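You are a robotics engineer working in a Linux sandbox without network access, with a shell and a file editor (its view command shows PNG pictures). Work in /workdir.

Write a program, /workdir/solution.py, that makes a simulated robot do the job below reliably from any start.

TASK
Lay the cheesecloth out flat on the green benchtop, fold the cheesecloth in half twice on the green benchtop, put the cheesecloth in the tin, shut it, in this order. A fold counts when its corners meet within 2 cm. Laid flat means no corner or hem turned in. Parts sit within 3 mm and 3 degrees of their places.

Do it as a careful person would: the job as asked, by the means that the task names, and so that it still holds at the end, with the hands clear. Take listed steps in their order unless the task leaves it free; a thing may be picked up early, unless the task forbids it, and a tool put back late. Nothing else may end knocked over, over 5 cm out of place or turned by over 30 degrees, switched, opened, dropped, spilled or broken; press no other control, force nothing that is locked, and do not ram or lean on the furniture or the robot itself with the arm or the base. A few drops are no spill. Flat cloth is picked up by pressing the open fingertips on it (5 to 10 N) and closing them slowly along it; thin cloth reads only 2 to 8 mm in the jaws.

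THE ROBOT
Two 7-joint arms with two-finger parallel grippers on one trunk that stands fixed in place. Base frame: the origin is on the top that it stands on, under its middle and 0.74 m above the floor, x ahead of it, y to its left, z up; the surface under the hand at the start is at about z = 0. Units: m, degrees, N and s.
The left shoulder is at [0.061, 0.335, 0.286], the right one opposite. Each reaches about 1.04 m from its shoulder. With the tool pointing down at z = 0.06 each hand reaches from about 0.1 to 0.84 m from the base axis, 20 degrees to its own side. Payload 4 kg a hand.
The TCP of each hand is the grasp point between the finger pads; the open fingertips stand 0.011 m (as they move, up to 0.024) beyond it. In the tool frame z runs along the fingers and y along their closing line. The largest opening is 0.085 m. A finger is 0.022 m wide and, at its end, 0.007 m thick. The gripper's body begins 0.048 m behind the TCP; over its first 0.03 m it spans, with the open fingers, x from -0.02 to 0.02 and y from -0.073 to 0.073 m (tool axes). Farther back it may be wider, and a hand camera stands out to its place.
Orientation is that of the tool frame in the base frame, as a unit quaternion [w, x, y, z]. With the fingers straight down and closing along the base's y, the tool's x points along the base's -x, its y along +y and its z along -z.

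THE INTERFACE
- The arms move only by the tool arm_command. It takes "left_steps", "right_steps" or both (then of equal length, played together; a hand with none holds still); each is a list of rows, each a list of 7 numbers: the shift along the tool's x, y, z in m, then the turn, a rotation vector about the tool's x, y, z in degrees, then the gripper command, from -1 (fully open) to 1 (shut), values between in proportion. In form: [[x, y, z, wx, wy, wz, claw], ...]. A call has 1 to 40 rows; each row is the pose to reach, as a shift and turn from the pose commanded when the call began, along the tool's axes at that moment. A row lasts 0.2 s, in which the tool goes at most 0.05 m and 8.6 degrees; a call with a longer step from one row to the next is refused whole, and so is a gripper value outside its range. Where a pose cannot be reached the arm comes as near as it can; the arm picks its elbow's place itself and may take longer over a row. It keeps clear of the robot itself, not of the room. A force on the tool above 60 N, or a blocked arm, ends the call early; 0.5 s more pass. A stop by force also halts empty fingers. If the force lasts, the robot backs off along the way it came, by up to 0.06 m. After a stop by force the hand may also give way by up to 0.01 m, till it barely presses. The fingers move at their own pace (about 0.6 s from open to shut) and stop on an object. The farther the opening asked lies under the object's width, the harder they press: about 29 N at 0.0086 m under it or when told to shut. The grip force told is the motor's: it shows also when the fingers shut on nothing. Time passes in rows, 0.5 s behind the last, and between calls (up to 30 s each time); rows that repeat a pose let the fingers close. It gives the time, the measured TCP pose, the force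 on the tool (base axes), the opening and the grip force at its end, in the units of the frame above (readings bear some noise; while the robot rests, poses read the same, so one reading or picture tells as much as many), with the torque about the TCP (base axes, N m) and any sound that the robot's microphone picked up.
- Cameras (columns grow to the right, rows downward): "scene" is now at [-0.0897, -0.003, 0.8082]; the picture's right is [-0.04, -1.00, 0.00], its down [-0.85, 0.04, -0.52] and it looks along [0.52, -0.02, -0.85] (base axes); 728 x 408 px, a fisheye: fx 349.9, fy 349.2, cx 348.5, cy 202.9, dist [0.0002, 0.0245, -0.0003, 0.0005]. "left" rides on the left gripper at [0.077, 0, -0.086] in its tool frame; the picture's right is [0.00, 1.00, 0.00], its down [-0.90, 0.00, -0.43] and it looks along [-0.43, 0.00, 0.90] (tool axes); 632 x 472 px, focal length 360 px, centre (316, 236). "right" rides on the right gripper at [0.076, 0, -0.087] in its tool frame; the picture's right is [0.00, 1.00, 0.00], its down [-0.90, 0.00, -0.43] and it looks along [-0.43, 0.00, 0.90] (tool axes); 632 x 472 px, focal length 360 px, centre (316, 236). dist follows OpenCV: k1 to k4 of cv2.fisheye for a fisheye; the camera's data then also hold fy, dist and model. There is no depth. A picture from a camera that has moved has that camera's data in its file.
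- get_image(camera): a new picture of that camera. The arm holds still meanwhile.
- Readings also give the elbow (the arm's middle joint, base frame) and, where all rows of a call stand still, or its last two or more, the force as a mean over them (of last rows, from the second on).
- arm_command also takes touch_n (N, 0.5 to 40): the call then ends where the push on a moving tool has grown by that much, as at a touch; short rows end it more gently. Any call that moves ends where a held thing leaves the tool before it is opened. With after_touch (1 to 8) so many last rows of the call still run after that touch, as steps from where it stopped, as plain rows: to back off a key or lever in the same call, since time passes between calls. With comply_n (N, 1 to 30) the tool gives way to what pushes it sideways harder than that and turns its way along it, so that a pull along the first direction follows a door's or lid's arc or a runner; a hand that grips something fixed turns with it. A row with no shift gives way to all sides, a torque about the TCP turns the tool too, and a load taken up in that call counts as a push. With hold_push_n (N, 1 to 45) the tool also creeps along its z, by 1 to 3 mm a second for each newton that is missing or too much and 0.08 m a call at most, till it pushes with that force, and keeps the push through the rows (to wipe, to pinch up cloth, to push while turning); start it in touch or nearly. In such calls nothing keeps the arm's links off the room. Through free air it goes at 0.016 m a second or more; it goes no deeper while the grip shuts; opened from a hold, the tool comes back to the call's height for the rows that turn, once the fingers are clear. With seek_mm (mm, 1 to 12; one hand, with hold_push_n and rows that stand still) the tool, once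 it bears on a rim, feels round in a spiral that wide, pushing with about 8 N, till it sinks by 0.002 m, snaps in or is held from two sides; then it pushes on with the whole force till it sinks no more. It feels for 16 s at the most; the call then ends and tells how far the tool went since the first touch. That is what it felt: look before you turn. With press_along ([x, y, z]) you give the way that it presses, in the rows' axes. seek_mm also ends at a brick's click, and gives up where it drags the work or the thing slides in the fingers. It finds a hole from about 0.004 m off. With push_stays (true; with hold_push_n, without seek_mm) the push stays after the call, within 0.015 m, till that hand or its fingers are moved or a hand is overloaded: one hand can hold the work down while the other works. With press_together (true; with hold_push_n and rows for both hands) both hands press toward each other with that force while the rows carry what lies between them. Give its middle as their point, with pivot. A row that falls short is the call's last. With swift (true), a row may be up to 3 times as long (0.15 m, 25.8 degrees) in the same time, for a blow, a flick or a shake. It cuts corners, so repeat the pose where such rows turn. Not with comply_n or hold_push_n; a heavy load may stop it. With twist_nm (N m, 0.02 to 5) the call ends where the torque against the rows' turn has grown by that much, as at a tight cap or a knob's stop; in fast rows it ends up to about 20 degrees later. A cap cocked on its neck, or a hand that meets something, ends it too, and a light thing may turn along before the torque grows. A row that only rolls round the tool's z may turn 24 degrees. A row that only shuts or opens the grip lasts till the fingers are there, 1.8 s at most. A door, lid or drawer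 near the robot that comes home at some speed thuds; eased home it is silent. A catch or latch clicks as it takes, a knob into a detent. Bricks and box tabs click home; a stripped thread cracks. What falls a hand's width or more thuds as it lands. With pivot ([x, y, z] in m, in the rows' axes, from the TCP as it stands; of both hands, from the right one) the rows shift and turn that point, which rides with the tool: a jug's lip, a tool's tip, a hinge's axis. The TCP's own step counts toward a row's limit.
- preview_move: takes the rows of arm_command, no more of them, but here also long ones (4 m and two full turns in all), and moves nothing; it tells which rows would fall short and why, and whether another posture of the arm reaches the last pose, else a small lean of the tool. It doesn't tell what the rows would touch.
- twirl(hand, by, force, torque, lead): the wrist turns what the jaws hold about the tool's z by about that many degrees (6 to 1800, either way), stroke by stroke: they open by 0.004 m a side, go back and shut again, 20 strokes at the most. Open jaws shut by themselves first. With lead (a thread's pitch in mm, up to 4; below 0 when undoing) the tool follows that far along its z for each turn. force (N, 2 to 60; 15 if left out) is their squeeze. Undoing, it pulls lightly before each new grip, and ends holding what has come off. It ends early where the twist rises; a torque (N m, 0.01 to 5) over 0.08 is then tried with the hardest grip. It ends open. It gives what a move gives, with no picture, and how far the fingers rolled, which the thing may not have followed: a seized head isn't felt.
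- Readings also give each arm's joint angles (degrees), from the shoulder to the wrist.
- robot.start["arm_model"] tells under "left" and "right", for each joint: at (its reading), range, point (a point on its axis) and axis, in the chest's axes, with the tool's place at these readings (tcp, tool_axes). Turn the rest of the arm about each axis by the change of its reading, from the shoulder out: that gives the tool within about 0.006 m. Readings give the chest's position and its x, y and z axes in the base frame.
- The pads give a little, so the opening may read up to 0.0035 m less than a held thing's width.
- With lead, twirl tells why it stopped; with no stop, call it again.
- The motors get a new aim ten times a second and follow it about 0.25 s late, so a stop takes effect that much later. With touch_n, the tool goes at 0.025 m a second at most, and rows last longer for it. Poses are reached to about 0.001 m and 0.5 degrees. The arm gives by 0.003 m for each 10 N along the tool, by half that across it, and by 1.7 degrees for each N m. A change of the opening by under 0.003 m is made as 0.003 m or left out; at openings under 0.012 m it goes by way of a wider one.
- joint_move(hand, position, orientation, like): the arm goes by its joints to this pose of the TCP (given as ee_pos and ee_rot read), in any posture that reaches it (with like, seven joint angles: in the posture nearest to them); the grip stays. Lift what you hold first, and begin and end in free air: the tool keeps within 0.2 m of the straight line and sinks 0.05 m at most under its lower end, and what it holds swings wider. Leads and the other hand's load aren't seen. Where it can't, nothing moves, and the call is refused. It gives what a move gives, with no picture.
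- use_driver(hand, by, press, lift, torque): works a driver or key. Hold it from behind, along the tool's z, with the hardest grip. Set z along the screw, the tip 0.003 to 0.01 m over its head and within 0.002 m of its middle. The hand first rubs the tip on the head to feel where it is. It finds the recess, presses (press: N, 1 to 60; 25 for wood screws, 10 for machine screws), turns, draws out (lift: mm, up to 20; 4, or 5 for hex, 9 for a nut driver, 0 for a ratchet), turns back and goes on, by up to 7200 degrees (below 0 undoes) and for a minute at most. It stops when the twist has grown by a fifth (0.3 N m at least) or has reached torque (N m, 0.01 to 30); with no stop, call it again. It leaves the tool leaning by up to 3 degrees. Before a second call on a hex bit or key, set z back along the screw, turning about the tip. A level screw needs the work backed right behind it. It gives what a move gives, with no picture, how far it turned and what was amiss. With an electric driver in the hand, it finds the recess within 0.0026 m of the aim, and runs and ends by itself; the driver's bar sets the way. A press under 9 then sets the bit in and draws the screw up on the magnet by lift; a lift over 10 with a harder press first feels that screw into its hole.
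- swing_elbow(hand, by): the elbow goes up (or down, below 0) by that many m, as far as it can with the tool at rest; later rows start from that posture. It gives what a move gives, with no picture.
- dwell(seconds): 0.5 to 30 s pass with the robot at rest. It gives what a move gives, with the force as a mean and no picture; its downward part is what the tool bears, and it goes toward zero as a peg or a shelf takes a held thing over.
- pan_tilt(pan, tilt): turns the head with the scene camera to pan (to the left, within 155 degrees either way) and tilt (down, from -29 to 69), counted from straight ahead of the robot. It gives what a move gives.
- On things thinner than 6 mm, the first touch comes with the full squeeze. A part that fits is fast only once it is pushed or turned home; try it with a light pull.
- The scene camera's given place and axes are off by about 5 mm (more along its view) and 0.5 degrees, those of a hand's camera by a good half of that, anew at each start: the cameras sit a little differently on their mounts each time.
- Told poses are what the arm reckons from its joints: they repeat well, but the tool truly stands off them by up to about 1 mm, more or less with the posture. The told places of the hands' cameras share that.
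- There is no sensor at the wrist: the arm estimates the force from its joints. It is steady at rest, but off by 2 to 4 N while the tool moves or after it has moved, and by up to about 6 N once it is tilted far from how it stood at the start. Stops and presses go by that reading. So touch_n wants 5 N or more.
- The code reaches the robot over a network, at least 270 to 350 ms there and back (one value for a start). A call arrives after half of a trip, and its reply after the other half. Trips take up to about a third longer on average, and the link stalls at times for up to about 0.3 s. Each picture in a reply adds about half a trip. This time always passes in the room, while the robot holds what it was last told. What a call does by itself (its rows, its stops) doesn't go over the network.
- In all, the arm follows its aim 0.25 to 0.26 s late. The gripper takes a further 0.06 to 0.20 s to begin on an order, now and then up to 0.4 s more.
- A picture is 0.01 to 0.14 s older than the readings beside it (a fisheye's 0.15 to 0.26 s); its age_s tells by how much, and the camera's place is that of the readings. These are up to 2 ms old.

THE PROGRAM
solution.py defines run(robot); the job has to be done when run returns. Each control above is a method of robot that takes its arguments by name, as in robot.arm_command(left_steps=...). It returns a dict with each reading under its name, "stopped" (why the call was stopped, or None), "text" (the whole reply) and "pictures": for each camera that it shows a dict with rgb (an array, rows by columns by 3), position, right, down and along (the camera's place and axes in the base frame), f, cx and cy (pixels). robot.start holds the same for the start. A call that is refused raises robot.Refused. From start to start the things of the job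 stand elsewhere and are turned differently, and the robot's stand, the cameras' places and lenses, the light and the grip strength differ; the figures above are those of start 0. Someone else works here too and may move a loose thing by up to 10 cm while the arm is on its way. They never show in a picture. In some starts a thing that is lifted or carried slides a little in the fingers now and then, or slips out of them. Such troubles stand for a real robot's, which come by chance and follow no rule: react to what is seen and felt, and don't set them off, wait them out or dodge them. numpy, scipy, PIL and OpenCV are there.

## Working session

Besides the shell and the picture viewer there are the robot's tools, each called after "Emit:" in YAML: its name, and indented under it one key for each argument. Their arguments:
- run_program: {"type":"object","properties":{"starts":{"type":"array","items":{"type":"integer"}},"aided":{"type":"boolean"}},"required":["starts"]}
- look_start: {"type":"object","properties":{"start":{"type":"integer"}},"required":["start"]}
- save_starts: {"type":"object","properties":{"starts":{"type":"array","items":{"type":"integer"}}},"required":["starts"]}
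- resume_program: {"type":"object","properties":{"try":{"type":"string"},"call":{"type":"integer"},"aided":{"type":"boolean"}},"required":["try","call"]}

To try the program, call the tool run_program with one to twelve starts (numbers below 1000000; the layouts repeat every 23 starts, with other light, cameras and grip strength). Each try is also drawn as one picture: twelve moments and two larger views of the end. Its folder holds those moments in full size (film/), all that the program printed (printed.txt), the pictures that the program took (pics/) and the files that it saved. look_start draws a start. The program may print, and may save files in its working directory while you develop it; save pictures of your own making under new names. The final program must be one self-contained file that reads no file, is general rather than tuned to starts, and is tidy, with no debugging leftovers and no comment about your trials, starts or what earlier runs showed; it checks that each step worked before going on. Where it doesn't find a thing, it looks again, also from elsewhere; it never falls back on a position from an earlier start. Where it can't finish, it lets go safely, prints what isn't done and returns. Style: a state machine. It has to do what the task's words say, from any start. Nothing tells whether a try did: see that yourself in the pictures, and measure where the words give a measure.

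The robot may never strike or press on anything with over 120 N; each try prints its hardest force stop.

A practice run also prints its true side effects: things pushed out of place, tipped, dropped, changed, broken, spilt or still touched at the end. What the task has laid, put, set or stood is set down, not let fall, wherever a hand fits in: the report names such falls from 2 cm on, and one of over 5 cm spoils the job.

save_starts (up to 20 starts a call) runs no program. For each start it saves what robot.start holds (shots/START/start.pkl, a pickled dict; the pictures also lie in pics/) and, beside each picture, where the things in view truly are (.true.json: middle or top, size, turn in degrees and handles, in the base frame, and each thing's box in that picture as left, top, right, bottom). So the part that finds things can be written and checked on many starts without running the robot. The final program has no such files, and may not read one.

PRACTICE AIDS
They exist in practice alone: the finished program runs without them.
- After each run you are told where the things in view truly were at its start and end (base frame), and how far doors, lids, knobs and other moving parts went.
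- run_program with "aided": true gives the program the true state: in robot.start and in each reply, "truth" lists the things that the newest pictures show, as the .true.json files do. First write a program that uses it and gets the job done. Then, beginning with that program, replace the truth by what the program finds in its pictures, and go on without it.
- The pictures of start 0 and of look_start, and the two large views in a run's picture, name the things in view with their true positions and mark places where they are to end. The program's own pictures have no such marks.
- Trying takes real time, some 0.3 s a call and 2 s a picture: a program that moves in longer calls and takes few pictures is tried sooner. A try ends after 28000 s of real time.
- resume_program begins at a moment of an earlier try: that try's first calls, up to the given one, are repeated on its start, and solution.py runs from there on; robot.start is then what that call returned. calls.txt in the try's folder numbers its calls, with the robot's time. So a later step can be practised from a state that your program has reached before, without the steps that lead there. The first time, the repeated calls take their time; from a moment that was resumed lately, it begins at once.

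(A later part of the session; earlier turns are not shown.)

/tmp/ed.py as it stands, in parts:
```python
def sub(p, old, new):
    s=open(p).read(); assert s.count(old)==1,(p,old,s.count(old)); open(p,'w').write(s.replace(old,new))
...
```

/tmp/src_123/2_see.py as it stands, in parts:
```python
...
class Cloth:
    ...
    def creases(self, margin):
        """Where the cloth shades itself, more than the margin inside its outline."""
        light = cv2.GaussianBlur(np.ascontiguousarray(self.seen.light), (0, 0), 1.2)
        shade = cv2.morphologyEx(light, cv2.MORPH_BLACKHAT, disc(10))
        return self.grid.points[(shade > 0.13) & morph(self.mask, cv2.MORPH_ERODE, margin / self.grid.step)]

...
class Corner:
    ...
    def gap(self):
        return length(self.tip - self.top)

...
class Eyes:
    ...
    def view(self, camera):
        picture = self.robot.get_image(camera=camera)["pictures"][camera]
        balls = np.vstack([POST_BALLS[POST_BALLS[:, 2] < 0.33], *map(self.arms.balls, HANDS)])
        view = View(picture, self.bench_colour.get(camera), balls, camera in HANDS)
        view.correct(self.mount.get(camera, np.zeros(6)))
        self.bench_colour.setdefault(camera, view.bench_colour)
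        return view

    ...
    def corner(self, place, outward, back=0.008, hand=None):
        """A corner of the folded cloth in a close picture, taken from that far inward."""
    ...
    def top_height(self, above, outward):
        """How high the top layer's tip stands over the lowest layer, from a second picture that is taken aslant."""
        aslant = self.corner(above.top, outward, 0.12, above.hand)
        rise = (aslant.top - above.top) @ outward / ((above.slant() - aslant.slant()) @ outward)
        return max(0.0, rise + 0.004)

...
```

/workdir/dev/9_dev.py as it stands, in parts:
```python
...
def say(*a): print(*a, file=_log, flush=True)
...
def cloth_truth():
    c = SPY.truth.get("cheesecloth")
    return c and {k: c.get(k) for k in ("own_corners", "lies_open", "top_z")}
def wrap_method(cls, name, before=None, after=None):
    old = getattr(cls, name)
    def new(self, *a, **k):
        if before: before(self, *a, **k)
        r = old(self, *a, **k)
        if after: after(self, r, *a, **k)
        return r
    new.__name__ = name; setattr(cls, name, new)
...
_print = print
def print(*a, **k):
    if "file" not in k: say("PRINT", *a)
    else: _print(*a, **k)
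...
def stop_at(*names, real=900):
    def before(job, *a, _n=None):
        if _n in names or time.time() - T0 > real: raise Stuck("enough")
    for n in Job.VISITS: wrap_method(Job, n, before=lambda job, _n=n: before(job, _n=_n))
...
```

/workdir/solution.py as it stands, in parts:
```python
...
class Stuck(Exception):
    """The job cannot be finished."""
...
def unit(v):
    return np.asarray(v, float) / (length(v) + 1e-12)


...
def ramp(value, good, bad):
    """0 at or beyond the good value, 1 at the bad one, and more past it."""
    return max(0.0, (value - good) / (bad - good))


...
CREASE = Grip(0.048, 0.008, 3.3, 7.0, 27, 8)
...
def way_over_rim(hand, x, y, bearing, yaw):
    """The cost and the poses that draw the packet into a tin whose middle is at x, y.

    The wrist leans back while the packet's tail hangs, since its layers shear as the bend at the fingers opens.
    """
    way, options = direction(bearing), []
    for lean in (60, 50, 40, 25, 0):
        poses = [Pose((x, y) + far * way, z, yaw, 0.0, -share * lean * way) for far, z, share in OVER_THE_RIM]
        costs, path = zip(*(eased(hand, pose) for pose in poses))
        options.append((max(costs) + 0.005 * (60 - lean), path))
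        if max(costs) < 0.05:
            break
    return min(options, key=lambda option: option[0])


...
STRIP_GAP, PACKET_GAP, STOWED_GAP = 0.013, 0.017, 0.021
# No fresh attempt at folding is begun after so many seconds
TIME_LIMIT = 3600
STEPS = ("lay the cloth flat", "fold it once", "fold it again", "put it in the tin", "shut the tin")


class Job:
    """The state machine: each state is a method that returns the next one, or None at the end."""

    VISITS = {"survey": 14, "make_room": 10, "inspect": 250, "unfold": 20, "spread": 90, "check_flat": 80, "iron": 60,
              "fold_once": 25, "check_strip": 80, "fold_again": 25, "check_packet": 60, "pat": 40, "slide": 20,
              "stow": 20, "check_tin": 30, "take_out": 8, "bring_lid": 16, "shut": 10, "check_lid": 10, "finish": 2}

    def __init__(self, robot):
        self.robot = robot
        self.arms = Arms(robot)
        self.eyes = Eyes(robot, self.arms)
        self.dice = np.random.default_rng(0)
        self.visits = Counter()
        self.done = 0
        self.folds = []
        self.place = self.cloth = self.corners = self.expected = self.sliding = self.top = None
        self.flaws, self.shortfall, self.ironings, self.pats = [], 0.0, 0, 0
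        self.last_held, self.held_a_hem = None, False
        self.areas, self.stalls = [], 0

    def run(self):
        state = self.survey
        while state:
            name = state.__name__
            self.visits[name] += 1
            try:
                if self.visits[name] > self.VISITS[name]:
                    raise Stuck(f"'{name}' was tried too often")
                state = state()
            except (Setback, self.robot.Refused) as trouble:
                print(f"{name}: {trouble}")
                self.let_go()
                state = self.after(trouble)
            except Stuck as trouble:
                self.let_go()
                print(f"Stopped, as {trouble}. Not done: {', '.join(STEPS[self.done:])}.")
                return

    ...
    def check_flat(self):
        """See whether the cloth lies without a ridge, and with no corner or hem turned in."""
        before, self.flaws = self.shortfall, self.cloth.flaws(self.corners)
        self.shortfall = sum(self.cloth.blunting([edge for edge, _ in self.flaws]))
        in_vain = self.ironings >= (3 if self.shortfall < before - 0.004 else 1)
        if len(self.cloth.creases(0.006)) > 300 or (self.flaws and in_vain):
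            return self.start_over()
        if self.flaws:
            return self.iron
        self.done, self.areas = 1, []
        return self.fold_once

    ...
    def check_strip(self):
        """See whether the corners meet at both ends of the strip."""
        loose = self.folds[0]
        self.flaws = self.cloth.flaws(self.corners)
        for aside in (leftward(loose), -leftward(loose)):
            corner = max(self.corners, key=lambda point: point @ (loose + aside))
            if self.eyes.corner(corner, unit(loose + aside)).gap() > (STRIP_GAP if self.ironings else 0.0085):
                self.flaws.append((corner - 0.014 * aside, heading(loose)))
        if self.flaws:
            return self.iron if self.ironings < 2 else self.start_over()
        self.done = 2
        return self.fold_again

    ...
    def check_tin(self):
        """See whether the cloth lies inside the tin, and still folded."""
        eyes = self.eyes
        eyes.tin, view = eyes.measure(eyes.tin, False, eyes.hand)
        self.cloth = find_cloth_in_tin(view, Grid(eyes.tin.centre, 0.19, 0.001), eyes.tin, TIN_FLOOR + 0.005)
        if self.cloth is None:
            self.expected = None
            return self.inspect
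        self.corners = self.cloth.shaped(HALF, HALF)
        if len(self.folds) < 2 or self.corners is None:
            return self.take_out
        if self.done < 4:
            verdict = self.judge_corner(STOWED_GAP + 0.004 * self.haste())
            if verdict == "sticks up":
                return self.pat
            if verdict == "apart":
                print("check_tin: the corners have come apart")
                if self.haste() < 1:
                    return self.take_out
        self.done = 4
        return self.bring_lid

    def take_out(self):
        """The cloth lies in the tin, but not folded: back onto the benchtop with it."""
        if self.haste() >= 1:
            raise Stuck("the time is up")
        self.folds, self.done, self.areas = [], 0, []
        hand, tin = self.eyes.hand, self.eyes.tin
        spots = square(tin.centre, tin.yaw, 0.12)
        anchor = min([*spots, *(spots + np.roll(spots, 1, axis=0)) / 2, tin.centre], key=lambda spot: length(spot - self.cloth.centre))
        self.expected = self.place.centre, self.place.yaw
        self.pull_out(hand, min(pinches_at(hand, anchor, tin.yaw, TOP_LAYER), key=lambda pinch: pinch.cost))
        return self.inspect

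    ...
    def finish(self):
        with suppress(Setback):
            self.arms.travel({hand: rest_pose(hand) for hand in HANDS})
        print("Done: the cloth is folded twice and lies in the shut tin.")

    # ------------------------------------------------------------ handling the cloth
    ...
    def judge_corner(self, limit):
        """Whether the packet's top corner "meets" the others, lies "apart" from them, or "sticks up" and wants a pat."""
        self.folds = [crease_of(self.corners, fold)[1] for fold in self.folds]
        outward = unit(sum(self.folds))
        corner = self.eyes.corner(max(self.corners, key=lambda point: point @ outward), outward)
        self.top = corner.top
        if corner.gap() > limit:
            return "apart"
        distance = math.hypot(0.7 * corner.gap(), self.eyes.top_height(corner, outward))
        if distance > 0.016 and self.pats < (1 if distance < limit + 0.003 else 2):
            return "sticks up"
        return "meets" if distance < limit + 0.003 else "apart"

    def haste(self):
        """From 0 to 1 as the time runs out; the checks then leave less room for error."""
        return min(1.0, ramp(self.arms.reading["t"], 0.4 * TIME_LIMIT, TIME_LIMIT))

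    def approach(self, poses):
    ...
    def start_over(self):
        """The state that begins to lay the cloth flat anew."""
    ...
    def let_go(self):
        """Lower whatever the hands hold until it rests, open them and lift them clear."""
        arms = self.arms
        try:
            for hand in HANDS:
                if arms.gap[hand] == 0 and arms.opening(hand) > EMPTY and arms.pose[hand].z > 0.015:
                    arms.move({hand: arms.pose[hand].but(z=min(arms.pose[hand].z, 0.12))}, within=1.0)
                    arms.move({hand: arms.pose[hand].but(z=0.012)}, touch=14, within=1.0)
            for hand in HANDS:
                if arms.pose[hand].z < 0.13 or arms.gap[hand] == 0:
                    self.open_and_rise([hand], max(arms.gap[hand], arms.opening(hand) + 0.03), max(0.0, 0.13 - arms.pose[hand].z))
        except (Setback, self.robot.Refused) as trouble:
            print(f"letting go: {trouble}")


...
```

```bash
cd /workdir; python3 - <<'E'
exec(open('/tmp/ed.py').read())
sub(P,"options.append((max(costs) + 0.005 * (60 - lean), path))","options.append((max(*costs, 0.005 * (60 - lean)), path))")
sub(J,'''# No fresh attempt at folding is begun after so many seconds
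TIME_LIMIT = 3600
''','''# After so many seconds a folded cloth is no longer taken out of the tin to be done better, and no new attempt is begun
REWORK_LIMIT, TIME_LIMIT = 2700, 3600
''')
sub(J,'''            self.visits[name] += 1
            try:
''','''            self.visits[name] += 1
            print(f"{self.time():5.0f} s  {name}")
            try:
''')
sub(J,'''                print(f"{name}: {trouble}")
''','''                report(trouble)
''')
sub(J,'''            print(f"letting go: {trouble}")
''','''            report(trouble)
''')
sub(J,'''class Job:
''','''def report(news):
    print(f"         {news}")


class Job:
''')
sub(J,'''        self.done = 0
        self.folds = []
        self.place =''','''        self.done, self.neat = 0, True
        self.folds = []
        self.place =''')
sub(J,'''            if self.eyes.corner(corner, unit(loose + aside)).gap() > (STRIP_GAP if self.ironings else 0.0085):
''','''            gap = self.eyes.corner(corner, unit(loose + aside)).gap()
            report(f"two corners seem {1000 * gap:.0f} mm apart")
            if gap > (STRIP_GAP if self.ironings else 0.0085):
''')
sub(J,'''            if verdict == "apart":
                print("check_tin: the corners have come apart")
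                if self.haste() < 1:
                    return self.take_out
''','''            self.neat = verdict == "meets"
            if not self.neat and self.time() < REWORK_LIMIT:
                return self.take_out
''')
sub(J,'''        if self.haste() >= 1:
            raise Stuck("the time is up")
        self.folds, self.done, self.areas = [], 0, []
''','''        if self.time() > TIME_LIMIT:
            raise Stuck("the time is up")
        self.folds, self.done, self.areas = [], 0, []
''')
sub(J,'''        self.done = 0
        if self.haste() >= 1:
''','''        self.done = 0
        if self.time() > TIME_LIMIT:
''')
sub(J,'''        print("Done: the cloth is folded twice and lies in the shut tin.")
''','''        print("Done: the cloth is folded twice and lies in the shut tin." if self.neat else
              "The folded cloth lies in the shut tin. Not done: its corners seem more than 2 cm apart.")
''')
sub(J,'''        if corner.gap() > limit:
            return "apart"
        distance = math.hypot(0.7 * corner.gap(), self.eyes.top_height(corner, outward))
''','''        report(f"the four corners seem {1000 * corner.gap():.0f} mm apart")
        if corner.gap() > limit:
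            return "apart"
        height = self.eyes.top_height(corner, outward)
        report(f"the top one seems {1000 * height:.0f} mm above the lowest")
        distance = math.hypot(0.7 * corner.gap(), height)
''')
sub(J,'''    def haste(self):
        """From 0 to 1 as the time runs out; the checks then leave less room for error."""
        return min(1.0, ramp(self.arms.reading["t"], 0.4 * TIME_LIMIT, TIME_LIMIT))
''','''    def time(self):
        return self.arms.reading["t"]

    def haste(self):
        """From 0 to 1 as the time runs out; the checks then leave less room for error."""
        return min(1.0, ramp(self.time(), 0.4 * TIME_LIMIT, TIME_LIMIT))
''')
sub(J,'''        if len(self.cloth.creases(0.006)) > 300 or (self.flaws and in_vain):
            return self.start_over()
''','''        ridged = len(self.cloth.creases(0.006)) > 300
        report(f"corners or hems turned in: {len(self.flaws)}; ridges: {'yes' if ridged else 'no'}")
        if ridged or (self.flaws and in_vain):
            return self.start_over()
''')
E
cat > dev/variant.py <<'E'
stop_at(real=1600)
wrap_method(Job, "pinch", after=lambda job, r, p, *a: [(job.eyes.view(h), say("  PINCHED", json.dumps(cloth_truth()))) for h, x in p.items() if x.grip is CREASE])
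E
sed -i 's/^def print(\*a, \*\*k):$/def print(*a, **k):\n    if re.match(r" *\\d+ s  |.*seems? \\d|.*turned in:", str(a[0])): return/' dev/9_dev.py; grep -n "^def print" -A4 dev/9_dev.py; bash dev/build.sh; python3 -c "import ast;ast.parse(open('solution.py').read())"; grep -n "def top_height" -A22 src/2_see.py;  grep -n "    def corner(" -A32 src/2_see.py
```

```text
81:def print(*a, **k):
82-    if re.match(r" *\d+ s  |.*seems? \d|.*turned in:", str(a[0])): return
83-    if "file" not in k: say("PRINT", *a)
84-    else: _print(*a, **k)
85-def run(robot):
2255 solution.py
540:    def top_height(self, above, outward):
541-        """How high the top layer's tip stands over the lowest layer, from a second picture that is taken aslant."""
542-        aslant = self.corner(above.top, outward, 0.12, above.hand)
543-        rise = (aslant.top - above.top) @ outward / ((above.slant() - aslant.slant()) @ outward)
544-        return max(0.0, rise + 0.004)
545-
546-    def search_cloth(self):
547-        """Where the scene camera sees the cloth on the benchtop, or None."""
548-        for view in self.overviews():
549-            cloth = self.cloth_in(view, self.bench.mean(axis=0), 0.75, 0.002)
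550-            if cloth and cloth.area > 0.008:
551-                return cloth
552-        return None
527:    def corner(self, place, outward, back=0.008, hand=None):
528-        """A corner of the folded cloth in a close picture, taken from that far inward."""
529-        view = self.look_down(place - back * outward, 0.21, heading(outward) + 90, 180.0, hand)
530-        grid, floor = Grid(place - 0.05 * outward, 0.13, 0.0005), self.floor_at(place)
531-        level = floor + 0.007
532-        if floor:
533-            cloth = find_cloth_in_tin(view, grid, self.tin, level)
534-        else:
535-            cloth = find_cloth(view, grid, self.bench, [self.tin, self.lid], level)
536-        if cloth is None:
537-            raise Setback("the corner of the cloth is not where it was")
538-        return Corner(*cloth.top_corner(outward), level, self.watcher, view.position)
539-
540-    def top_height(self, above, outward):
541-        """How high the top layer's tip stands over the lowest layer, from a second picture that is taken aslant."""
542-        aslant = self.corner(above.top, outward, 0.12, above.hand)
543-        rise = (aslant.top - above.top) @ outward / ((above.slant() - aslant.slant()) @ outward)
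544-        return max(0.0, rise + 0.004)
545-
546-    def search_cloth(self):
547-        """Where the scene camera sees the cloth on the benchtop, or None."""
548-        for view in self.overviews():
549-            cloth = self.cloth_in(view, self.bench.mean(axis=0), 0.75, 0.002)
550-            if cloth and cloth.area > 0.008:
551-                return cloth
552-        return None
```

Emit:
run_program:
  starts: [437,438,439,440,442,444,445,447,449,450,451,458]
  aided: true

```text
start 437: the program ran to its end; ended at 882 s after 339 calls; force stops 0; side effects: none; picture: runs/124_start437/film.png
truly, at the start (base frame, m): cheesecloth middle [0.363, -0.005, 0.021], its own corners [[0.33, -0.099, 0.001], [0.294, 0.02, 0.001], [0.263, 0.051, 0.03], [0.48, -0.039, 0.001]], 25% lying open; green benchtop top [0.28, -0.05, 0.0], turned -90.0 degrees; cloth tin top [0.351, 0.32, 0.004], turned 64.0 degrees; tin middle [0.351, 0.32, 0.023], turned 64.0 degrees; blue tin lid middle [0.354, -0.369, 0.022], turned -25.0 degrees
truly, at the end (base frame, m): cheesecloth middle [0.4, -0.092, 0.009], its own corners [[0.43, -0.034, 0.019], [0.238, 0.043, 0.008], [0.409, -0.038, 0.004], [0.541, -0.253, 0.012]], 57% lying open; green benchtop top [0.28, -0.05, 0.0], turned -90.0 degrees; cloth tin top [0.351, 0.32, 0.004], turned 64.0 degrees; tin middle [0.351, 0.32, 0.023], turned 64.0 degrees; blue tin lid middle [0.361, -0.465, 0.022], turned 0.0 degrees

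start 438: the program ran to its end; ended at 396 s after 153 calls; force stops 0; side effects: none; picture: runs/124_start438/film.png
truly, at the start (base frame, m): cheesecloth middle [0.416, -0.023, 0.02], its own corners [[0.339, -0.086, 0.001], [0.355, 0.043, 0.001], [0.379, 0.076, 0.038], [0.511, -0.107, 0.001]], 27% lying open; green benchtop top [0.28, -0.05, 0.0], turned -90.0 degrees; cloth tin top [0.3, 0.342, 0.004], turned -75.0 degrees; tin middle [0.3, 0.342, 0.023], turned -75.0 degrees; blue tin lid middle [0.43, -0.336, 0.022], turned 11.0 degrees
truly, at the end (base frame, m): green benchtop top [0.28, -0.05, 0.0], turned -90.0 degrees; cloth tin top [0.3, 0.342, 0.004], turned -75.0 degrees; tin middle [0.3, 0.342, 0.023], turned -75.0 degrees; blue tin lid middle [0.301, 0.342, 0.059], turned 16.0 degrees

start 439: the program ran to its end; ended at 380 s after 139 calls; force stops 0; side effects: none; picture: runs/124_start439/film.png
truly, at the start (base frame, m): cheesecloth middle [0.336, 0.224, 0.02], its own corners [[0.254, 0.161, 0.001], [0.264, 0.288, 0.001], [0.283, 0.318, 0.037], [0.417, 0.129, 0.001]], 28% lying open; green benchtop top [0.18, 0.25, 0.0], turned -90.0 degrees; cloth tin top [0.262, 0.541, 0.004], turned -98.0 degrees; tin middle [0.262, 0.541, 0.023], turned -98.0 degrees; blue tin lid middle [0.224, -0.029, 0.022], turned 95.0 degrees
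truly, at the end (base frame, m): green benchtop top [0.18, 0.25, 0.0], turned -90.0 degrees; cloth tin top [0.262, 0.541, 0.004], turned -98.0 degrees; tin middle [0.262, 0.541, 0.023], turned -98.0 degrees; blue tin lid middle [0.261, 0.541, 0.059], turned 81.0 degrees

start 440: the program ran to its end; ended at 916 s after 354 calls; force stops 0; side effects: none; picture: runs/124_start440/film.png
truly, at the start (base frame, m): cheesecloth middle [0.419, 0.119, 0.02], its own corners [[0.321, 0.127, 0.001], [0.421, 0.192, 0.001], [0.472, 0.219, 0.04], [0.395, -0.003, 0.001]], 26% lying open; green benchtop top [0.304, 0.191, 0.0], turned -135.0 degrees; cloth tin top [0.625, 0.396, 0.004], turned -166.0 degrees; tin middle [0.625, 0.396, 0.023], turned -166.0 degrees; blue tin lid middle [0.193, -0.099, 0.022], turned 140.0 degrees
truly, at the end (base frame, m): cheesecloth middle [0.358, 0.049, 0.013], its own corners [[0.332, 0.235, 0.001], [0.271, 0.04, 0.015], [0.292, -0.128, 0.015], [0.281, 0.067, 0.001]], 36% lying open; green benchtop top [0.304, 0.191, 0.0], turned -135.0 degrees; cloth tin top [0.583, 0.343, 0.004], turned -166.0 degrees; tin middle [0.583, 0.343, 0.023], turned -166.0 degrees; blue tin lid middle [0.265, 0.476, 0.022], turned 135.0 degrees

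start 442: the program ran to its end; ended at 872 s after 326 calls; force stops 0; side effects: none; picture: runs/124_start442/film.png
truly, at the start (base frame, m): cheesecloth middle [0.413, 0.042, 0.019], its own corners [[0.349, -0.036, 0.001], [0.357, 0.082, 0.001], [0.363, 0.103, 0.026], [0.517, -0.047, 0.001]], 27% lying open; green benchtop top [0.23, 0.0, 0.0], turned -90.0 degrees; cloth tin top [0.345, 0.309, 0.004], turned 10.0 degrees; tin middle [0.345, 0.309, 0.023], turned 10.0 degrees; blue tin lid middle [0.323, -0.327, 0.022], turned 78.0 degrees
truly, at the end (base frame, m): cheesecloth middle [0.479, -0.102, 0.007], its own corners [[0.295, -0.118, 0.014], [0.504, 0.117, 0.009], [0.407, -0.068, 0.005], [0.467, -0.295, 0.007]], 54% lying open; green benchtop top [0.23, 0.0, 0.0], turned -90.0 degrees; cloth tin top [0.345, 0.309, 0.004], turned 10.0 degrees; tin middle [0.345, 0.309, 0.023], turned 10.0 degrees; blue tin lid middle [0.362, -0.443, 0.022], turned 88.0 degrees

start 444: the program ran to its end; ended at 859 s after 312 calls; force stops 4, the hardest at 66 N; side effects: none; picture: runs/124_start444/film.png
truly, at the start (base frame, m): cheesecloth middle [0.356, -0.048, 0.021], its own corners [[0.264, -0.091, 0.001], [0.32, 0.015, 0.002], [0.35, 0.002, 0.007], [0.423, -0.158, 0.003]], 27% lying open; green benchtop top [0.18, -0.05, 0.0], turned -90.0 degrees; cloth tin top [0.307, 0.31, 0.004], turned 176.0 degrees; tin middle [0.307, 0.31, 0.023], turned 176.0 degrees; blue tin lid middle [0.326, -0.388, 0.022], turned -131.0 degrees
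truly, at the end (base frame, m): cheesecloth middle [0.375, -0.039, 0.002], its own corners [[0.197, -0.21, 0.002], [0.229, 0.137, 0.024], [0.446, 0.125, 0.003], [0.539, -0.195, 0.011]], 86% lying open; green benchtop top [0.18, -0.05, 0.0], turned -90.0 degrees; cloth tin top [0.307, 0.31, 0.004], turned 176.0 degrees; tin middle [0.307, 0.31, 0.023], turned 176.0 degrees; blue tin lid middle [0.335, -0.426, 0.022], turned -89.0 degrees

start 445: the program ran to its end; ended at 356 s after 138 calls; force stops 0; side effects: none; picture: runs/124_start445/film.png
truly, at the start (base frame, m): cheesecloth middle [0.412, 0.101, 0.019], its own corners [[0.308, 0.094, 0.001], [0.407, 0.176, 0.001], [0.436, 0.22, 0.019], [0.42, -0.017, 0.001]], 28% lying open; green benchtop top [0.304, 0.191, 0.0], turned -135.0 degrees; cloth tin top [0.646, 0.325, 0.004], turned 158.0 degrees; tin middle [0.646, 0.325, 0.023], turned 158.0 degrees; blue tin lid middle [0.222, -0.107, 0.022], turned 41.0 degrees
truly, at the end (base frame, m): green benchtop top [0.304, 0.191, 0.0], turned -135.0 degrees; tin middle [0.646, 0.325, 0.023], turned 158.0 degrees; blue tin lid middle [0.647, 0.326, 0.059], turned 68.0 degrees

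start 447: the program ran to its end; ended at 913 s after 360 calls; force stops 0; side effects: none; picture: runs/124_start447/film.png
truly, at the start (base frame, m): cheesecloth middle [0.435, 0.119, 0.02], its own corners [[0.332, 0.121, 0.001], [0.426, 0.202, 0.001], [0.478, 0.223, 0.049], [0.409, 0.016, 0.015]], 26% lying open; green benchtop top [0.304, 0.191, 0.0], turned -135.0 degrees; cloth tin top [0.648, 0.409, 0.004], turned 9.0 degrees; tin middle [0.648, 0.409, 0.023], turned 9.0 degrees; blue tin lid middle [0.201, -0.156, 0.022], turned -42.0 degrees
truly, at the end (base frame, m): cheesecloth middle [0.407, 0.064, 0.002], its own corners [[0.445, 0.311, 0.004], [0.171, 0.102, 0.005], [0.368, -0.179, 0.008], [0.62, 0.028, 0.001]], 97% lying open; green benchtop top [0.304, 0.191, 0.0], turned -135.0 degrees; cloth tin top [0.648, 0.409, 0.004], turned 9.0 degrees; tin middle [0.648, 0.409, 0.023], turned 9.0 degrees; blue tin lid middle [0.278, 0.489, 0.022], turned -45.0 degrees

start 449: the program ran to its end; ended at 409 s after 156 calls; force stops 0; side effects: none; picture: runs/124_start449/film.png
truly, at the start (base frame, m): cheesecloth middle [0.428, -0.002, 0.019], its own corners [[0.353, -0.074, 0.001], [0.378, 0.052, 0.001], [0.392, 0.059, 0.016], [0.515, -0.099, 0.002]], 28% lying open; green benchtop top [0.28, -0.05, 0.0], turned -90.0 degrees; cloth tin top [0.293, 0.372, 0.004], turned -154.0 degrees; tin middle [0.293, 0.372, 0.023], turned -154.0 degrees; blue tin lid middle [0.354, -0.362, 0.022], turned -16.0 degrees
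truly, at the end (base frame, m): green benchtop top [0.28, -0.05, 0.0], turned -90.0 degrees; cloth tin top [0.293, 0.372, 0.004], turned -154.0 degrees; tin middle [0.293, 0.372, 0.023], turned -154.0 degrees; blue tin lid middle [0.294, 0.372, 0.059], turned 26.0 degrees

start 450: the program ran to its end; ended at 904 s after 356 calls; force stops 0; side effects: none; picture: runs/124_start450/film.png
truly, at the start (base frame, m): cheesecloth middle [0.127, 0.128, 0.019], its own corners [[0.205, 0.163, 0.001], [0.197, 0.058, 0.001], [0.171, 0.055, 0.038], [-0.001, 0.2, 0.001]], 27% lying open; green benchtop top [0.27, 0.1, 0.0], turned 90.0 degrees; cloth tin top [0.346, -0.271, 0.004], turned 81.0 degrees; tin middle [0.346, -0.271, 0.023], turned 81.0 degrees; blue tin lid middle [0.263, 0.349, 0.022], turned -98.0 degrees
truly, at the end (base frame, m): cheesecloth middle [0.404, 0.082, 0.002], its own corners [[0.242, -0.111, 0.001], [0.218, 0.24, 0.001], [0.57, 0.273, 0.002], [0.59, -0.067, 0.007]], 98% lying open; green benchtop top [0.27, 0.1, 0.0], turned 90.0 degrees; cloth tin top [0.346, -0.271, 0.004], turned 81.0 degrees; tin middle [0.346, -0.271, 0.023], turned 81.0 degrees; blue tin lid middle [0.295, 0.486, 0.022], turned -90.0 degrees

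start 451: the program ran to its end; ended at 839 s after 318 calls; force stops 0; side effects: none; picture: runs/124_start451/film.png
truly, at the start (base frame, m): cheesecloth middle [0.439, -0.047, 0.022], its own corners [[0.401, -0.141, 0.001], [0.366, -0.021, 0.001], [0.364, 0.051, 0.039], [0.506, -0.102, 0.002]], 25% lying open; green benchtop top [0.28, -0.05, 0.0], turned -90.0 degrees; cloth tin top [0.33, 0.34, 0.004], turned 163.0 degrees; tin middle [0.33, 0.34, 0.023], turned 163.0 degrees; blue tin lid middle [0.358, -0.46, 0.022], turned -29.0 degrees
truly, at the end (base frame, m): cheesecloth middle [0.512, -0.105, 0.007], its own corners [[0.586, 0.141, 0.009], [0.506, -0.169, 0.001], [0.357, -0.296, 0.009], [0.486, -0.17, 0.02]], 32% lying open; green benchtop top [0.28, -0.05, 0.0], turned -90.0 degrees; cloth tin top [0.33, 0.34, 0.004], turned 163.0 degrees; tin middle [0.33, 0.34, 0.023], turned 163.0 degrees; blue tin lid middle [0.358, -0.46, 0.022], turned -29.0 degrees

start 458: the program ran to its end; ended at 871 s after 324 calls; force stops 0; side effects: none; picture: runs/124_start458/film.png
truly, at the start (base frame, m): cheesecloth middle [0.369, -0.016, 0.017], its own corners [[0.299, -0.095, 0.001], [0.303, 0.026, 0.001], [0.276, 0.082, 0.001], [0.544, -0.052, 0.002]], 36% lying open; green benchtop top [0.28, -0.05, 0.0], turned -90.0 degrees; cloth tin top [0.373, 0.347, 0.004], turned 130.0 degrees; tin middle [0.373, 0.347, 0.023], turned 130.0 degrees; blue tin lid middle [0.362, -0.361, 0.022], turned 124.0 degrees
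truly, at the end (base frame, m): green benchtop top [0.28, -0.05, 0.0], turned -90.0 degrees; tin middle [0.373, 0.347, 0.023], turned 130.0 degrees; blue tin lid middle [0.372, 0.346, 0.059], turned 130.0 degrees
```

```bash
cd /workdir; R=$(ls runs | tail -1 | cut -d_ -f1); echo $R; python3 dev/kk.py $R | cut -c1-600; python3 dev/st.py $R | cut -c1-160
```

```text
124
437: sv s2 F1 D2K4/4 D0K7/7 F2[2.4] D84K104/104 U s3 F1 D1K15/7 D10K11/5 i D1K15/7 D0K5/5 F2[2.4] U s3 F1 D6K18/16 D0K20/18 i D8K19/17 D0K20/20 i D9K19/17 D0K20/20 F2[6.4] U <enough> t=881.5 real=1627
438: sv s2 F1 D0K4/4 D1K2/2 F2[6.9] D4K23/21 h13(13) > ST[5.5] tinD4K19/19 h0(12) bl bl shut FIN <> t=395.4 real=663
439: sv s2 F1 D0K3/3 D4K12/12 F2[6.0] D2K20/13 h4(16) ST[6.5] tinD3K20/17 h4(11) bl shut FIN <> t=379.8 real=659
440: sv s2 <TINMOVED [0.625, 0.396, 0.023] [0.583, 0.343, 0.023]> <         slip> <         the tin or the lid has moved> sv s3 <         slip> s3 F1 D13K20/16 D14K9/9 i D9K14/11 D2K9/9 F2[2.8] D18K20/19 U s <         slip> s2 F1 D0K14/13 D12K18/11 i D0K14/13 D7K8/7 F2[3.2] D37K60/60 U <enough> t=915.8 real=1637
442: sv <         the knob is not between the fingers> sv s2 F1 D0K5/5 D0K5/5 F2[5.2] D12K22/22 h11(18) > ST[8.0] OUT s2 F1 s5 i s <         slip> s <enough> t=871.4 real=1688
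444: sv s2 F1 D0K7/4 D0K5/4 F2[7.0] D22K20/16 U s6 F1 D1K21/20 D1K23/15 F2[7.0] U s3 <         the left arm found no way to its pose> s <enough> t=858.5 real=1643
445: sv s2 F1 D7K8/7 D2K7/7 F2[6.8] D1K11/9 h2(9) > ST[3.2] tinD3K14/12 h1(8) bl shut FIN <> t=355.7 real=629
447: sv s <         empty> s4 F1 D16K13/11 D0K14/14 i D1K4/3 D0K14/14 F2[6.5] D16K22/17 h22(17) PAT D16K20/17 h20(16) PAT D16K20/17 h21(16) U s <         slip> s3 F1 D0K11/10 D7K26/20 F2[5.3] D8K25/12 h25(23) PAT D3K23/13 h22(20) PAT D4K22/14 h21(18) U s2 <enough> t=912.5 real=1612
449: sv <         the knob is not between the fingers> sv s2 F1 D0K4/3 D0K4/4 F2[7.0] D4K22/22 h10(8) > ST[11.8] tinD5K17/16 h9(8) bl bl shut FIN <> t=408.6 real=702
450: sv s3 F1 D2K4/4 D0K4/4 F2[4.7] D16K21/15 h4(20) > ST[3.9] tinD21K26/23 OUT s5 i i s F1 D1K5/5 D15K16/16 i D1K5/5 D17K19/19 i D0K5/5 D17K19/19 s2 <enough> t=904.0 real=1671
451: sv s2 F1 D8K8/8 D0K3/3 F2[6.6] D7K14/13 h10(9) > ST[10.9] tinD36K16/16 OUT s2 F1 D34K31/28 D25K24/24 i D0K17/17 D0K23/21 F2[4.7] D24K28/25 U s2 <         slip> s2 <         slip> s <enough> t=839.1 real=1646
458: sv <         the knob is not between the fingers> sv s <         empty> s2 <         slip> s4 F1 D0K3/2 D0K2/1 F2[2.4] U s2 F1 D3K14/3 D0K3/2 F2[6.8] D8K17/12 h7(15) > ST[10.4] tinD14K20/20 h1(8) bl bl shut FIN <> t=871.1 real=1583
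438 left lean [-1.0, 3.0] ops ['0.0596', '0.008', '0.0055', '0.0055', '0.0053', '0.0304']
   before    (   0   0  1) (   0   4  3) (  21   3  9) (  15   2 15) K23/22
   PINCHED   (   0   0  1) (   0   4  3) (  21   4  8) (  10   3 14) K23/22
   HELD      (   0   0  5) (  -1   3  7) (  17   7  8) (  11   7 18) K19/19
   RELEASED  (   0   0  5) (  -1   3  7) (  17   6  7) (  12   6 17) K19/19
439 left lean [0.0, 3.0] ops ['0.0587', '0.0107', '0.0065', '0.006', '0.006', '0.03']
   before    (   0   0  1) (   0   2  2) (  10  -3 16) (  11   0 17) K20/13
   PINCHED   (   0   0  1) (   0   2  2) (   8  -4 16) (  10   0 17) K19/12
   HELD      (   0   0  5) (   0   2  6) (  14   0 23) (  11   1 24) K23/16
   RELEASED  (   0   0  5) (   0   2  6) (  14   2 16) (  16   6 16) K20/17
442 left lean [-1.0, 3.0] ops ['0.0596', '0.0112', '0.008', '0.0076', '0.008', '0.03']
   before    (   0   0  1) (  20   8  3) (   0   4  3) (   6   5 18) K22/22
   PINCHED   (   0   0  1) (  20   9  3) (   0   4  3) (   5   5 18) K22/22
   HELD      (   0   0  5) (  21   5  7) (   0   2  7) (   3   5 19) K22/22
   RELEASED  (   0   0  5) (  21   5  6) (   1   2  7) (   3   5 19) K22/22
445 left lean [2.0, 3.0] ops ['0.0588', '0.0072', '0.0032', '0.0032', '0.0032', '0.0304']
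   before    (   0   0  1) (   3  -7  4) (   4   1  8) (   0   0 11) K11/9
   PINCHED   (   0   0  1) (   3  -6  4) (   4   2  8) (   1   1 11) K11/9
   HELD      (   0   0  6) (  -5  -4  7) (  -4   5 12) (  -6   2 14) K11/10
   RELEASED  (   0   0  6) (  -5  -4  7) (  -4   4 12) ( -11   5 14) K14/12
449 left lean [-1.0, 3.0] ops ['0.0596', '0.0129', '0.0118', '0.0118', '0.0118', '0.03']
   before    (   0   0  1) (  -1   3  3) (  19   3  5) (  12   2  9) K21/21
   PINCHED   (   0   0  1) (  -2   2  3) (  19   2  5) (  12   1  9) K21/21
   HELD      (   0   0  5) (   0   2  6) (  15   3 10) (   7   3 13) K16/16
   RELEASED  (   0   0  5) (   0   2  6) (  15   4 10) (   7   3 13) K17/16
450 right lean [-1.0, -3.0] ops ['0.0589', '0.0062', '0.0039', '0.0039', '0.0039', '0.03']
   before    (   0   0  1) (   3   0  2) (  15  -5  9) (   0   0 21) K20/16
   PINCHED   (   0   0  1) (   3  -1  2) (  15  -6  8) (   0   0 22) K21/16
   HELD      (   0   0  5) (   0   1  7) (   2  -4 17) ( -17   3 25) K26/21
   RELEASED  (   0   0  5) (   1   0  7) (   4  -5 16) ( -17   2 25) K26/23
451 left lean [1.0, 3.0] ops ['0.0608', '0.0121', '0.0109', '0.0059', '0.0062', '0.0304']
   before    (   0   0  1) (   2  -8  2) (  13   0  6) (   4   0 11) K14/13
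   PINCHED   (   0   0  1) (   2  -8  2) (  13   0  6) (   4   0 11) K14/13
   HELD      (   0   0  5) (   0  -7  6) (  12   4  7) (   6   3 14) K17/17
   RELEASED  (   0   0  5) (   1  -6  6) (  12   4  7) (   6   4 14) K16/16
458 left lean [12.0, -9.0] ops ['0.06', '0.0108', '0.0104', '0.0104', '0.0104', '0.0304']
   before    (   0   0  2) (   0   7  9) (  -5  11 14) (   5   7 15) K17/12
   PINCHED   (   0   0  3) (   0   8  9) (  -7  10 13) (   5   7 16) K16/13
   HELD      (   0   0 12) (  -1   4 15) ( -18  10 15) (  -1   2 20) K21/21
   RELEASED  (   0   0 12) (   0   4 15) ( -17  10 15) (   0   3 20) K20/20
```

```bash
cd /workdir; cat > dev/f2w.py <<'E'
import glob,json,sys,numpy as np,re
def tr(l): return np.array(json.loads(l[l.index('{"own'):])['own_corners'])
for run in sys.argv[1].split(','):
  for d in sorted(glob.glob('/workdir/runs/%s_start*'%run)):
    L=open(d+'/log.txt').read().split('\n'); last=None; k=0
    for i,l in enumerate(L):
        if l.startswith('  SHAPE'): k+=1
        if l.startswith('  TRUE') and 'own' in l: last=tr(l)
        if l.startswith('STATE fold_again'):
            seg=L[i+1:]; seg=seg[:next((k for k,x in enumerate(seg) if x.startswith('STATE')),len(seg))]
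            p=[x for x in seg if x.startswith('  PINCH ')]
            if not p: continue
            j=seg.index(p[-1]); h,anchor,inw,yaw,lean,cost,_=eval(p[-1][8:])[0]; u=np.array([np.cos(np.radians(inw)),np.sin(np.radians(inw))])
            c=last[np.argsort(np.linalg.norm(last[:,:2]-anchor,axis=1))[:2]]; c=c[np.argsort(c[:,2])]
            op=[x.split()[1] for x in seg[j:] if 'OPENING' in x]
            pr=[x for x in seg[j:] if 'hold_push' in x]
            g=lambda x: re.search(r"\('\w', (\[.*?\]), (\[.*?\]), ([\d.]+)",x).groups()
            print(d[-13:],'c%02d'%k,h[0],op,'lean',lean,'anchor',anchor,'inw',inw,'edge',[(int(1000*(anchor-q[:2])@u),int(1000*q[2])) for q in c],[(g(x)[0].split(', ')[2][:-1],g(x)[1]) for x in pr[:2]])
E
python3 dev/f2w.py 117,124 | cut -c1-230
```

```text
/117_start391 c07 l ['6.1'] lean [0.0, 3.0] anchor [0.319, 0.03] inw -96 edge [(29, 1), (32, 2)] [('0.023', '[-4.0, 4.0, 22.0]'), ('0.025', '[-1.0, 8.0, 18.0]')]
/117_start391 c18 l ['6.4'] lean [0.0, 3.0] anchor [0.313, 0.034] inw -91 edge [(34, 1), (34, 1)] [('0.022', '[-2.0, 4.0, 23.0]'), ('0.025', '[-2.0, 10.0, 20.0]')]
/117_start392 c07 l ['5.2'] lean [0.0, 3.0] anchor [0.319, 0.038] inw -92 edge [(30, 1), (33, 3)] [('0.022', '[-4.0, 8.0, 30.0]'), ('0.025', '[-0.0, 12.0, 24.0]')]
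/117_start393 c07 r ['4.8'] lean [0.0, 3.0] anchor [0.231, 0.13] inw -92 edge [(33, 1), (34, 9)] [('0.022', '[2.0, -3.0, 29.0]'), ('0.025', '[3.0, 10.0, 27.0]')]
/117_start394 c06 l ['6.5'] lean [2.0, 2.0] anchor [0.372, 0.204] inw -136 edge [(32, 1), (33, 5)] [('0.022', '[-0.0, 3.0, 22.0]'), ('0.025', '[7.0, 6.0, 20.0]')]
/117_start394 c16 l ['6.7'] lean [2.0, 3.0] anchor [0.363, 0.197] inw -132 edge [(36, 1), (31, 7)] [('0.022', '[-2.0, 2.0, 22.0]'), ('0.025', '[7.0, 6.0, 20.0]')]
/117_start395 c08 l ['7.2'] lean [0.0, 3.0] anchor [0.286, 0.089] inw -93 edge [(34, 1), (32, 3)] [('0.022', '[-3.0, 8.0, 30.0]'), ('0.025', '[-0.0, 16.0, 26.0]')]
/117_start395 c20 l ['1.6'] lean [0.0, 3.0] anchor [0.311, 0.096] inw -93 edge [(31, 1), (34, 5)] [('0.022', '[-3.0, 5.0, 28.0]'), ('0.025', '[-0.0, 13.0, 27.0]')]
/117_start396 c07 l ['4.0'] lean [0.0, 3.0] anchor [0.272, 0.058] inw -92 edge [(26, 1), (34, 2)] [('0.022', '[-5.0, 6.0, 30.0]'), ('0.025', '[-2.0, 9.0, 26.0]')]
/117_start396 c17 l ['2.0'] lean [-0.0, 3.0] anchor [0.276, 0.051] inw -89 edge [(29, 7), (31, 8)] [('0.022', '[-3.0, 6.0, 28.0]'), ('0.025', '[-3.0, 4.0, 26.0]')]
/117_start398 c12 l ['6.0'] lean [-0.0, 3.0] anchor [0.24, 0.069] inw -89 edge [(35, 1), (31, 2)] [('0.022', '[-1.0, 4.0, 22.0]'), ('0.025', '[-1.0, 11.0, 20.0]')]
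/117_start399 c06 l ['6.4'] lean [3.0, 2.0] anchor [0.369, 0.203] inw -139 edge [(31, 1), (33, 8)] [('0.022', '[-1.0, 4.0, 22.0]'), ('0.025', '[8.0, 6.0, 19.0]')]
/117_start401 c08 l ['3.2'] lean [2.0, 2.0] anchor [0.378, 0.215] inw -136 edge [(29, 1), (21, 17)] [('0.022', '[-0.0, 4.0, 23.0]'), ('0.025', '[5.0, 7.0, 21.0]')]
/117_start409 c07 l [] lean [0.0, 3.0] anchor [0.306, 0.068] inw -91 edge [(31, 1), (31, 3)] [('0.022', '[-3.0, 5.0, 29.0]'), ('0.026', '[0.0, 0.0, 5.0]')]
/117_start409 c15 l ['4.8'] lean [0.0, 3.0] anchor [0.308, 0.015] inw -91 edge [(28, 1), (30, 3)] [('0.022', '[-2.0, 4.0, 23.0]'), ('0.025', '[1.0, 8.0, 20.0]')]
/117_start411 c09 l ['6.0'] lean [-0.0, 3.0] anchor [0.308, 0.051] inw -87 edge [(31, 1), (34, 2)] [('0.022', '[-1.0, 3.0, 22.0]'), ('0.025', '[0.0, 9.0, 19.0]')]
/117_start413 c08 l ['7.7'] lean [0.0, 3.0] anchor [0.317, 0.053] inw -90 edge [(36, 1), (34, 3)] [('0.022', '[-3.0, 5.0, 29.0]'), ('0.025', '[-1.0, 13.0, 24.0]')]
/124_start437 c04 l ['2.4'] lean [0.0, 3.0] anchor [0.316, 0.06] inw -90 edge [(25, 1), (32, 2)] [('0.022', '[-2.0, 3.0, 23.0]'), ('0.025', '[0.0, 9.0, 23.0]')]
/124_start437 c11 l ['2.4'] lean [-0.0, 3.0] anchor [0.318, 0.071] inw -89 edge [(31, 1), (33, 3)] [('0.022', '[-2.0, 2.0, 23.0]'), ('0.025', '[-2.0, 6.0, 21.0]')]
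/124_start437 c19 r ['6.4'] lean [-3.0, 1.0] anchor [0.274, -0.124] inw -12 edge [(20, 1), (25, 4)] [('0.022', '[-4.0, -0.0, 24.0]'), ('0.025', '[-12.0, 2.0, 22.0]')]
/124_start438 c04 l ['6.9'] lean [-0.0, 3.0] anchor [0.317, 0.082] inw -90 edge [(33, 1), (33, 2)] [('0.022', '[-2.0, 5.0, 23.0]'), ('0.025', '[-1.0, 12.0, 21.0]')]
/124_start439 c04 r ['6.0'] lean [-0.0, 3.0] anchor [0.215, 0.14] inw -89 edge [(25, 1), (35, 3)] [('0.022', '[-2.0, -2.0, 23.0]'), ('0.025', '[-0.0, 8.0, 21.0]')]
/124_start440 c11 l ['2.8'] lean [2.0, 2.0] anchor [0.38, 0.249] inw -134 edge [(20, 4), (29, 6)] [('0.022', '[-1.0, 2.0, 23.0]'), ('0.025', '[7.0, 4.0, 22.0]')]
/124_start440 c18 l ['3.2'] lean [2.0, 3.0] anchor [0.374, 0.243] inw -133 edge [(24, 3), (28, 8)] [('0.022', '[0.0, 2.0, 24.0]'), ('0.025', '[5.0, 3.0, 22.0]')]
/124_start442 c04 l ['5.2'] lean [0.0, 3.0] anchor [0.274, 0.08] inw -91 edge [(29, 1), (32, 3)] [('0.022', '[-1.0, 5.0, 25.0]'), ('0.025', '[2.0, 11.0, 21.0]')]
/124_start444 c04 r ['7.0'] lean [-0.0, 3.0] anchor [0.235, 0.11] inw -88 edge [(31, 1), (34, 2)] [('0.022', '[-2.0, -3.0, 24.0]'), ('0.026', '[0.0, 12.0, 22.0]')]
/124_start444 c13 l ['7.0'] lean [-3.0, -0.0] anchor [0.2, -0.152] inw 1 edge [(28, 3), (13, 21)] [('0.023', '[-5.0, 7.0, 25.0]'), ('0.026', '[-12.0, 1.0, 21.0]')]
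/124_start445 c04 l ['6.8'] lean [2.0, 3.0] anchor [0.363, 0.199] inw -132 edge [(34, 2), (27, 2)] [('0.022', '[-1.0, 7.0, 24.0]'), ('0.025', '[8.0, 10.0, 21.0]')]
/124_start447 c08 l ['6.5'] lean [2.0, 3.0] anchor [0.37, 0.218] inw -133 edge [(30, 1), (30, 1)] [('0.022', '[-1.0, 2.0, 24.0]'), ('0.025', '[6.0, 7.0, 22.0]')]
/124_start447 c14 l ['5.3'] lean [2.0, 2.0] anchor [0.402, 0.248] inw -133 edge [(26, 1), (8, 17)] [('0.022', '[-2.0, 5.0, 24.0]'), ('0.025', '[8.0, 8.0, 22.0]')]
/124_start449 c04 l ['7.0'] lean [0.0, -3.0] anchor [0.301, -0.19] inw 90 edge [(28, 1), (31, 3)] [('0.022', '[-2.0, 1.0, 23.0]'), ('0.025', '[0.0, -11.0, 22.0]')]
/124_start450 c05 l ['4.7'] lean [0.0, -3.0] anchor [0.327, -0.064] inw 92 edge [(31, 1), (29, 3)] [('0.022', '[-3.0, 4.0, 24.0]'), ('0.025', '[0.0, -8.0, 25.0]')]
/124_start451 c04 l ['6.6'] lean [0.0, 3.0] anchor [0.32, 0.076] inw -92 edge [(28, 1), (26, 2)] [('0.022', '[-4.0, 4.0, 25.0]'), ('0.025', '[-3.0, 12.0, 21.0]')]
/124_start451 c12 l ['4.7'] lean [0.0, 3.0] anchor [0.296, 0.104] inw -95 edge [(33, 1), (25, 10)] [('0.022', '[-4.0, 4.0, 21.0]'), ('0.025', '[-3.0, 13.0, 23.0]')]
/124_start458 c09 l ['2.4'] lean [-0.0, 3.0] anchor [0.311, 0.094] inw -88 edge [(31, 11), (32, 13)] [('0.022', '[-0.0, 1.0, 23.0]'), ('0.025', '[1.0, 6.0, 21.0]')]
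/124_start458 c14 l ['6.8'] lean [-0.0, 3.0] anchor [0.314, 0.076] inw -88 edge [(31, 6), (33, 8)] [('0.022', '[-2.0, 4.0, 24.0]'), ('0.025', '[0.0, 12.0, 22.0]')]
```

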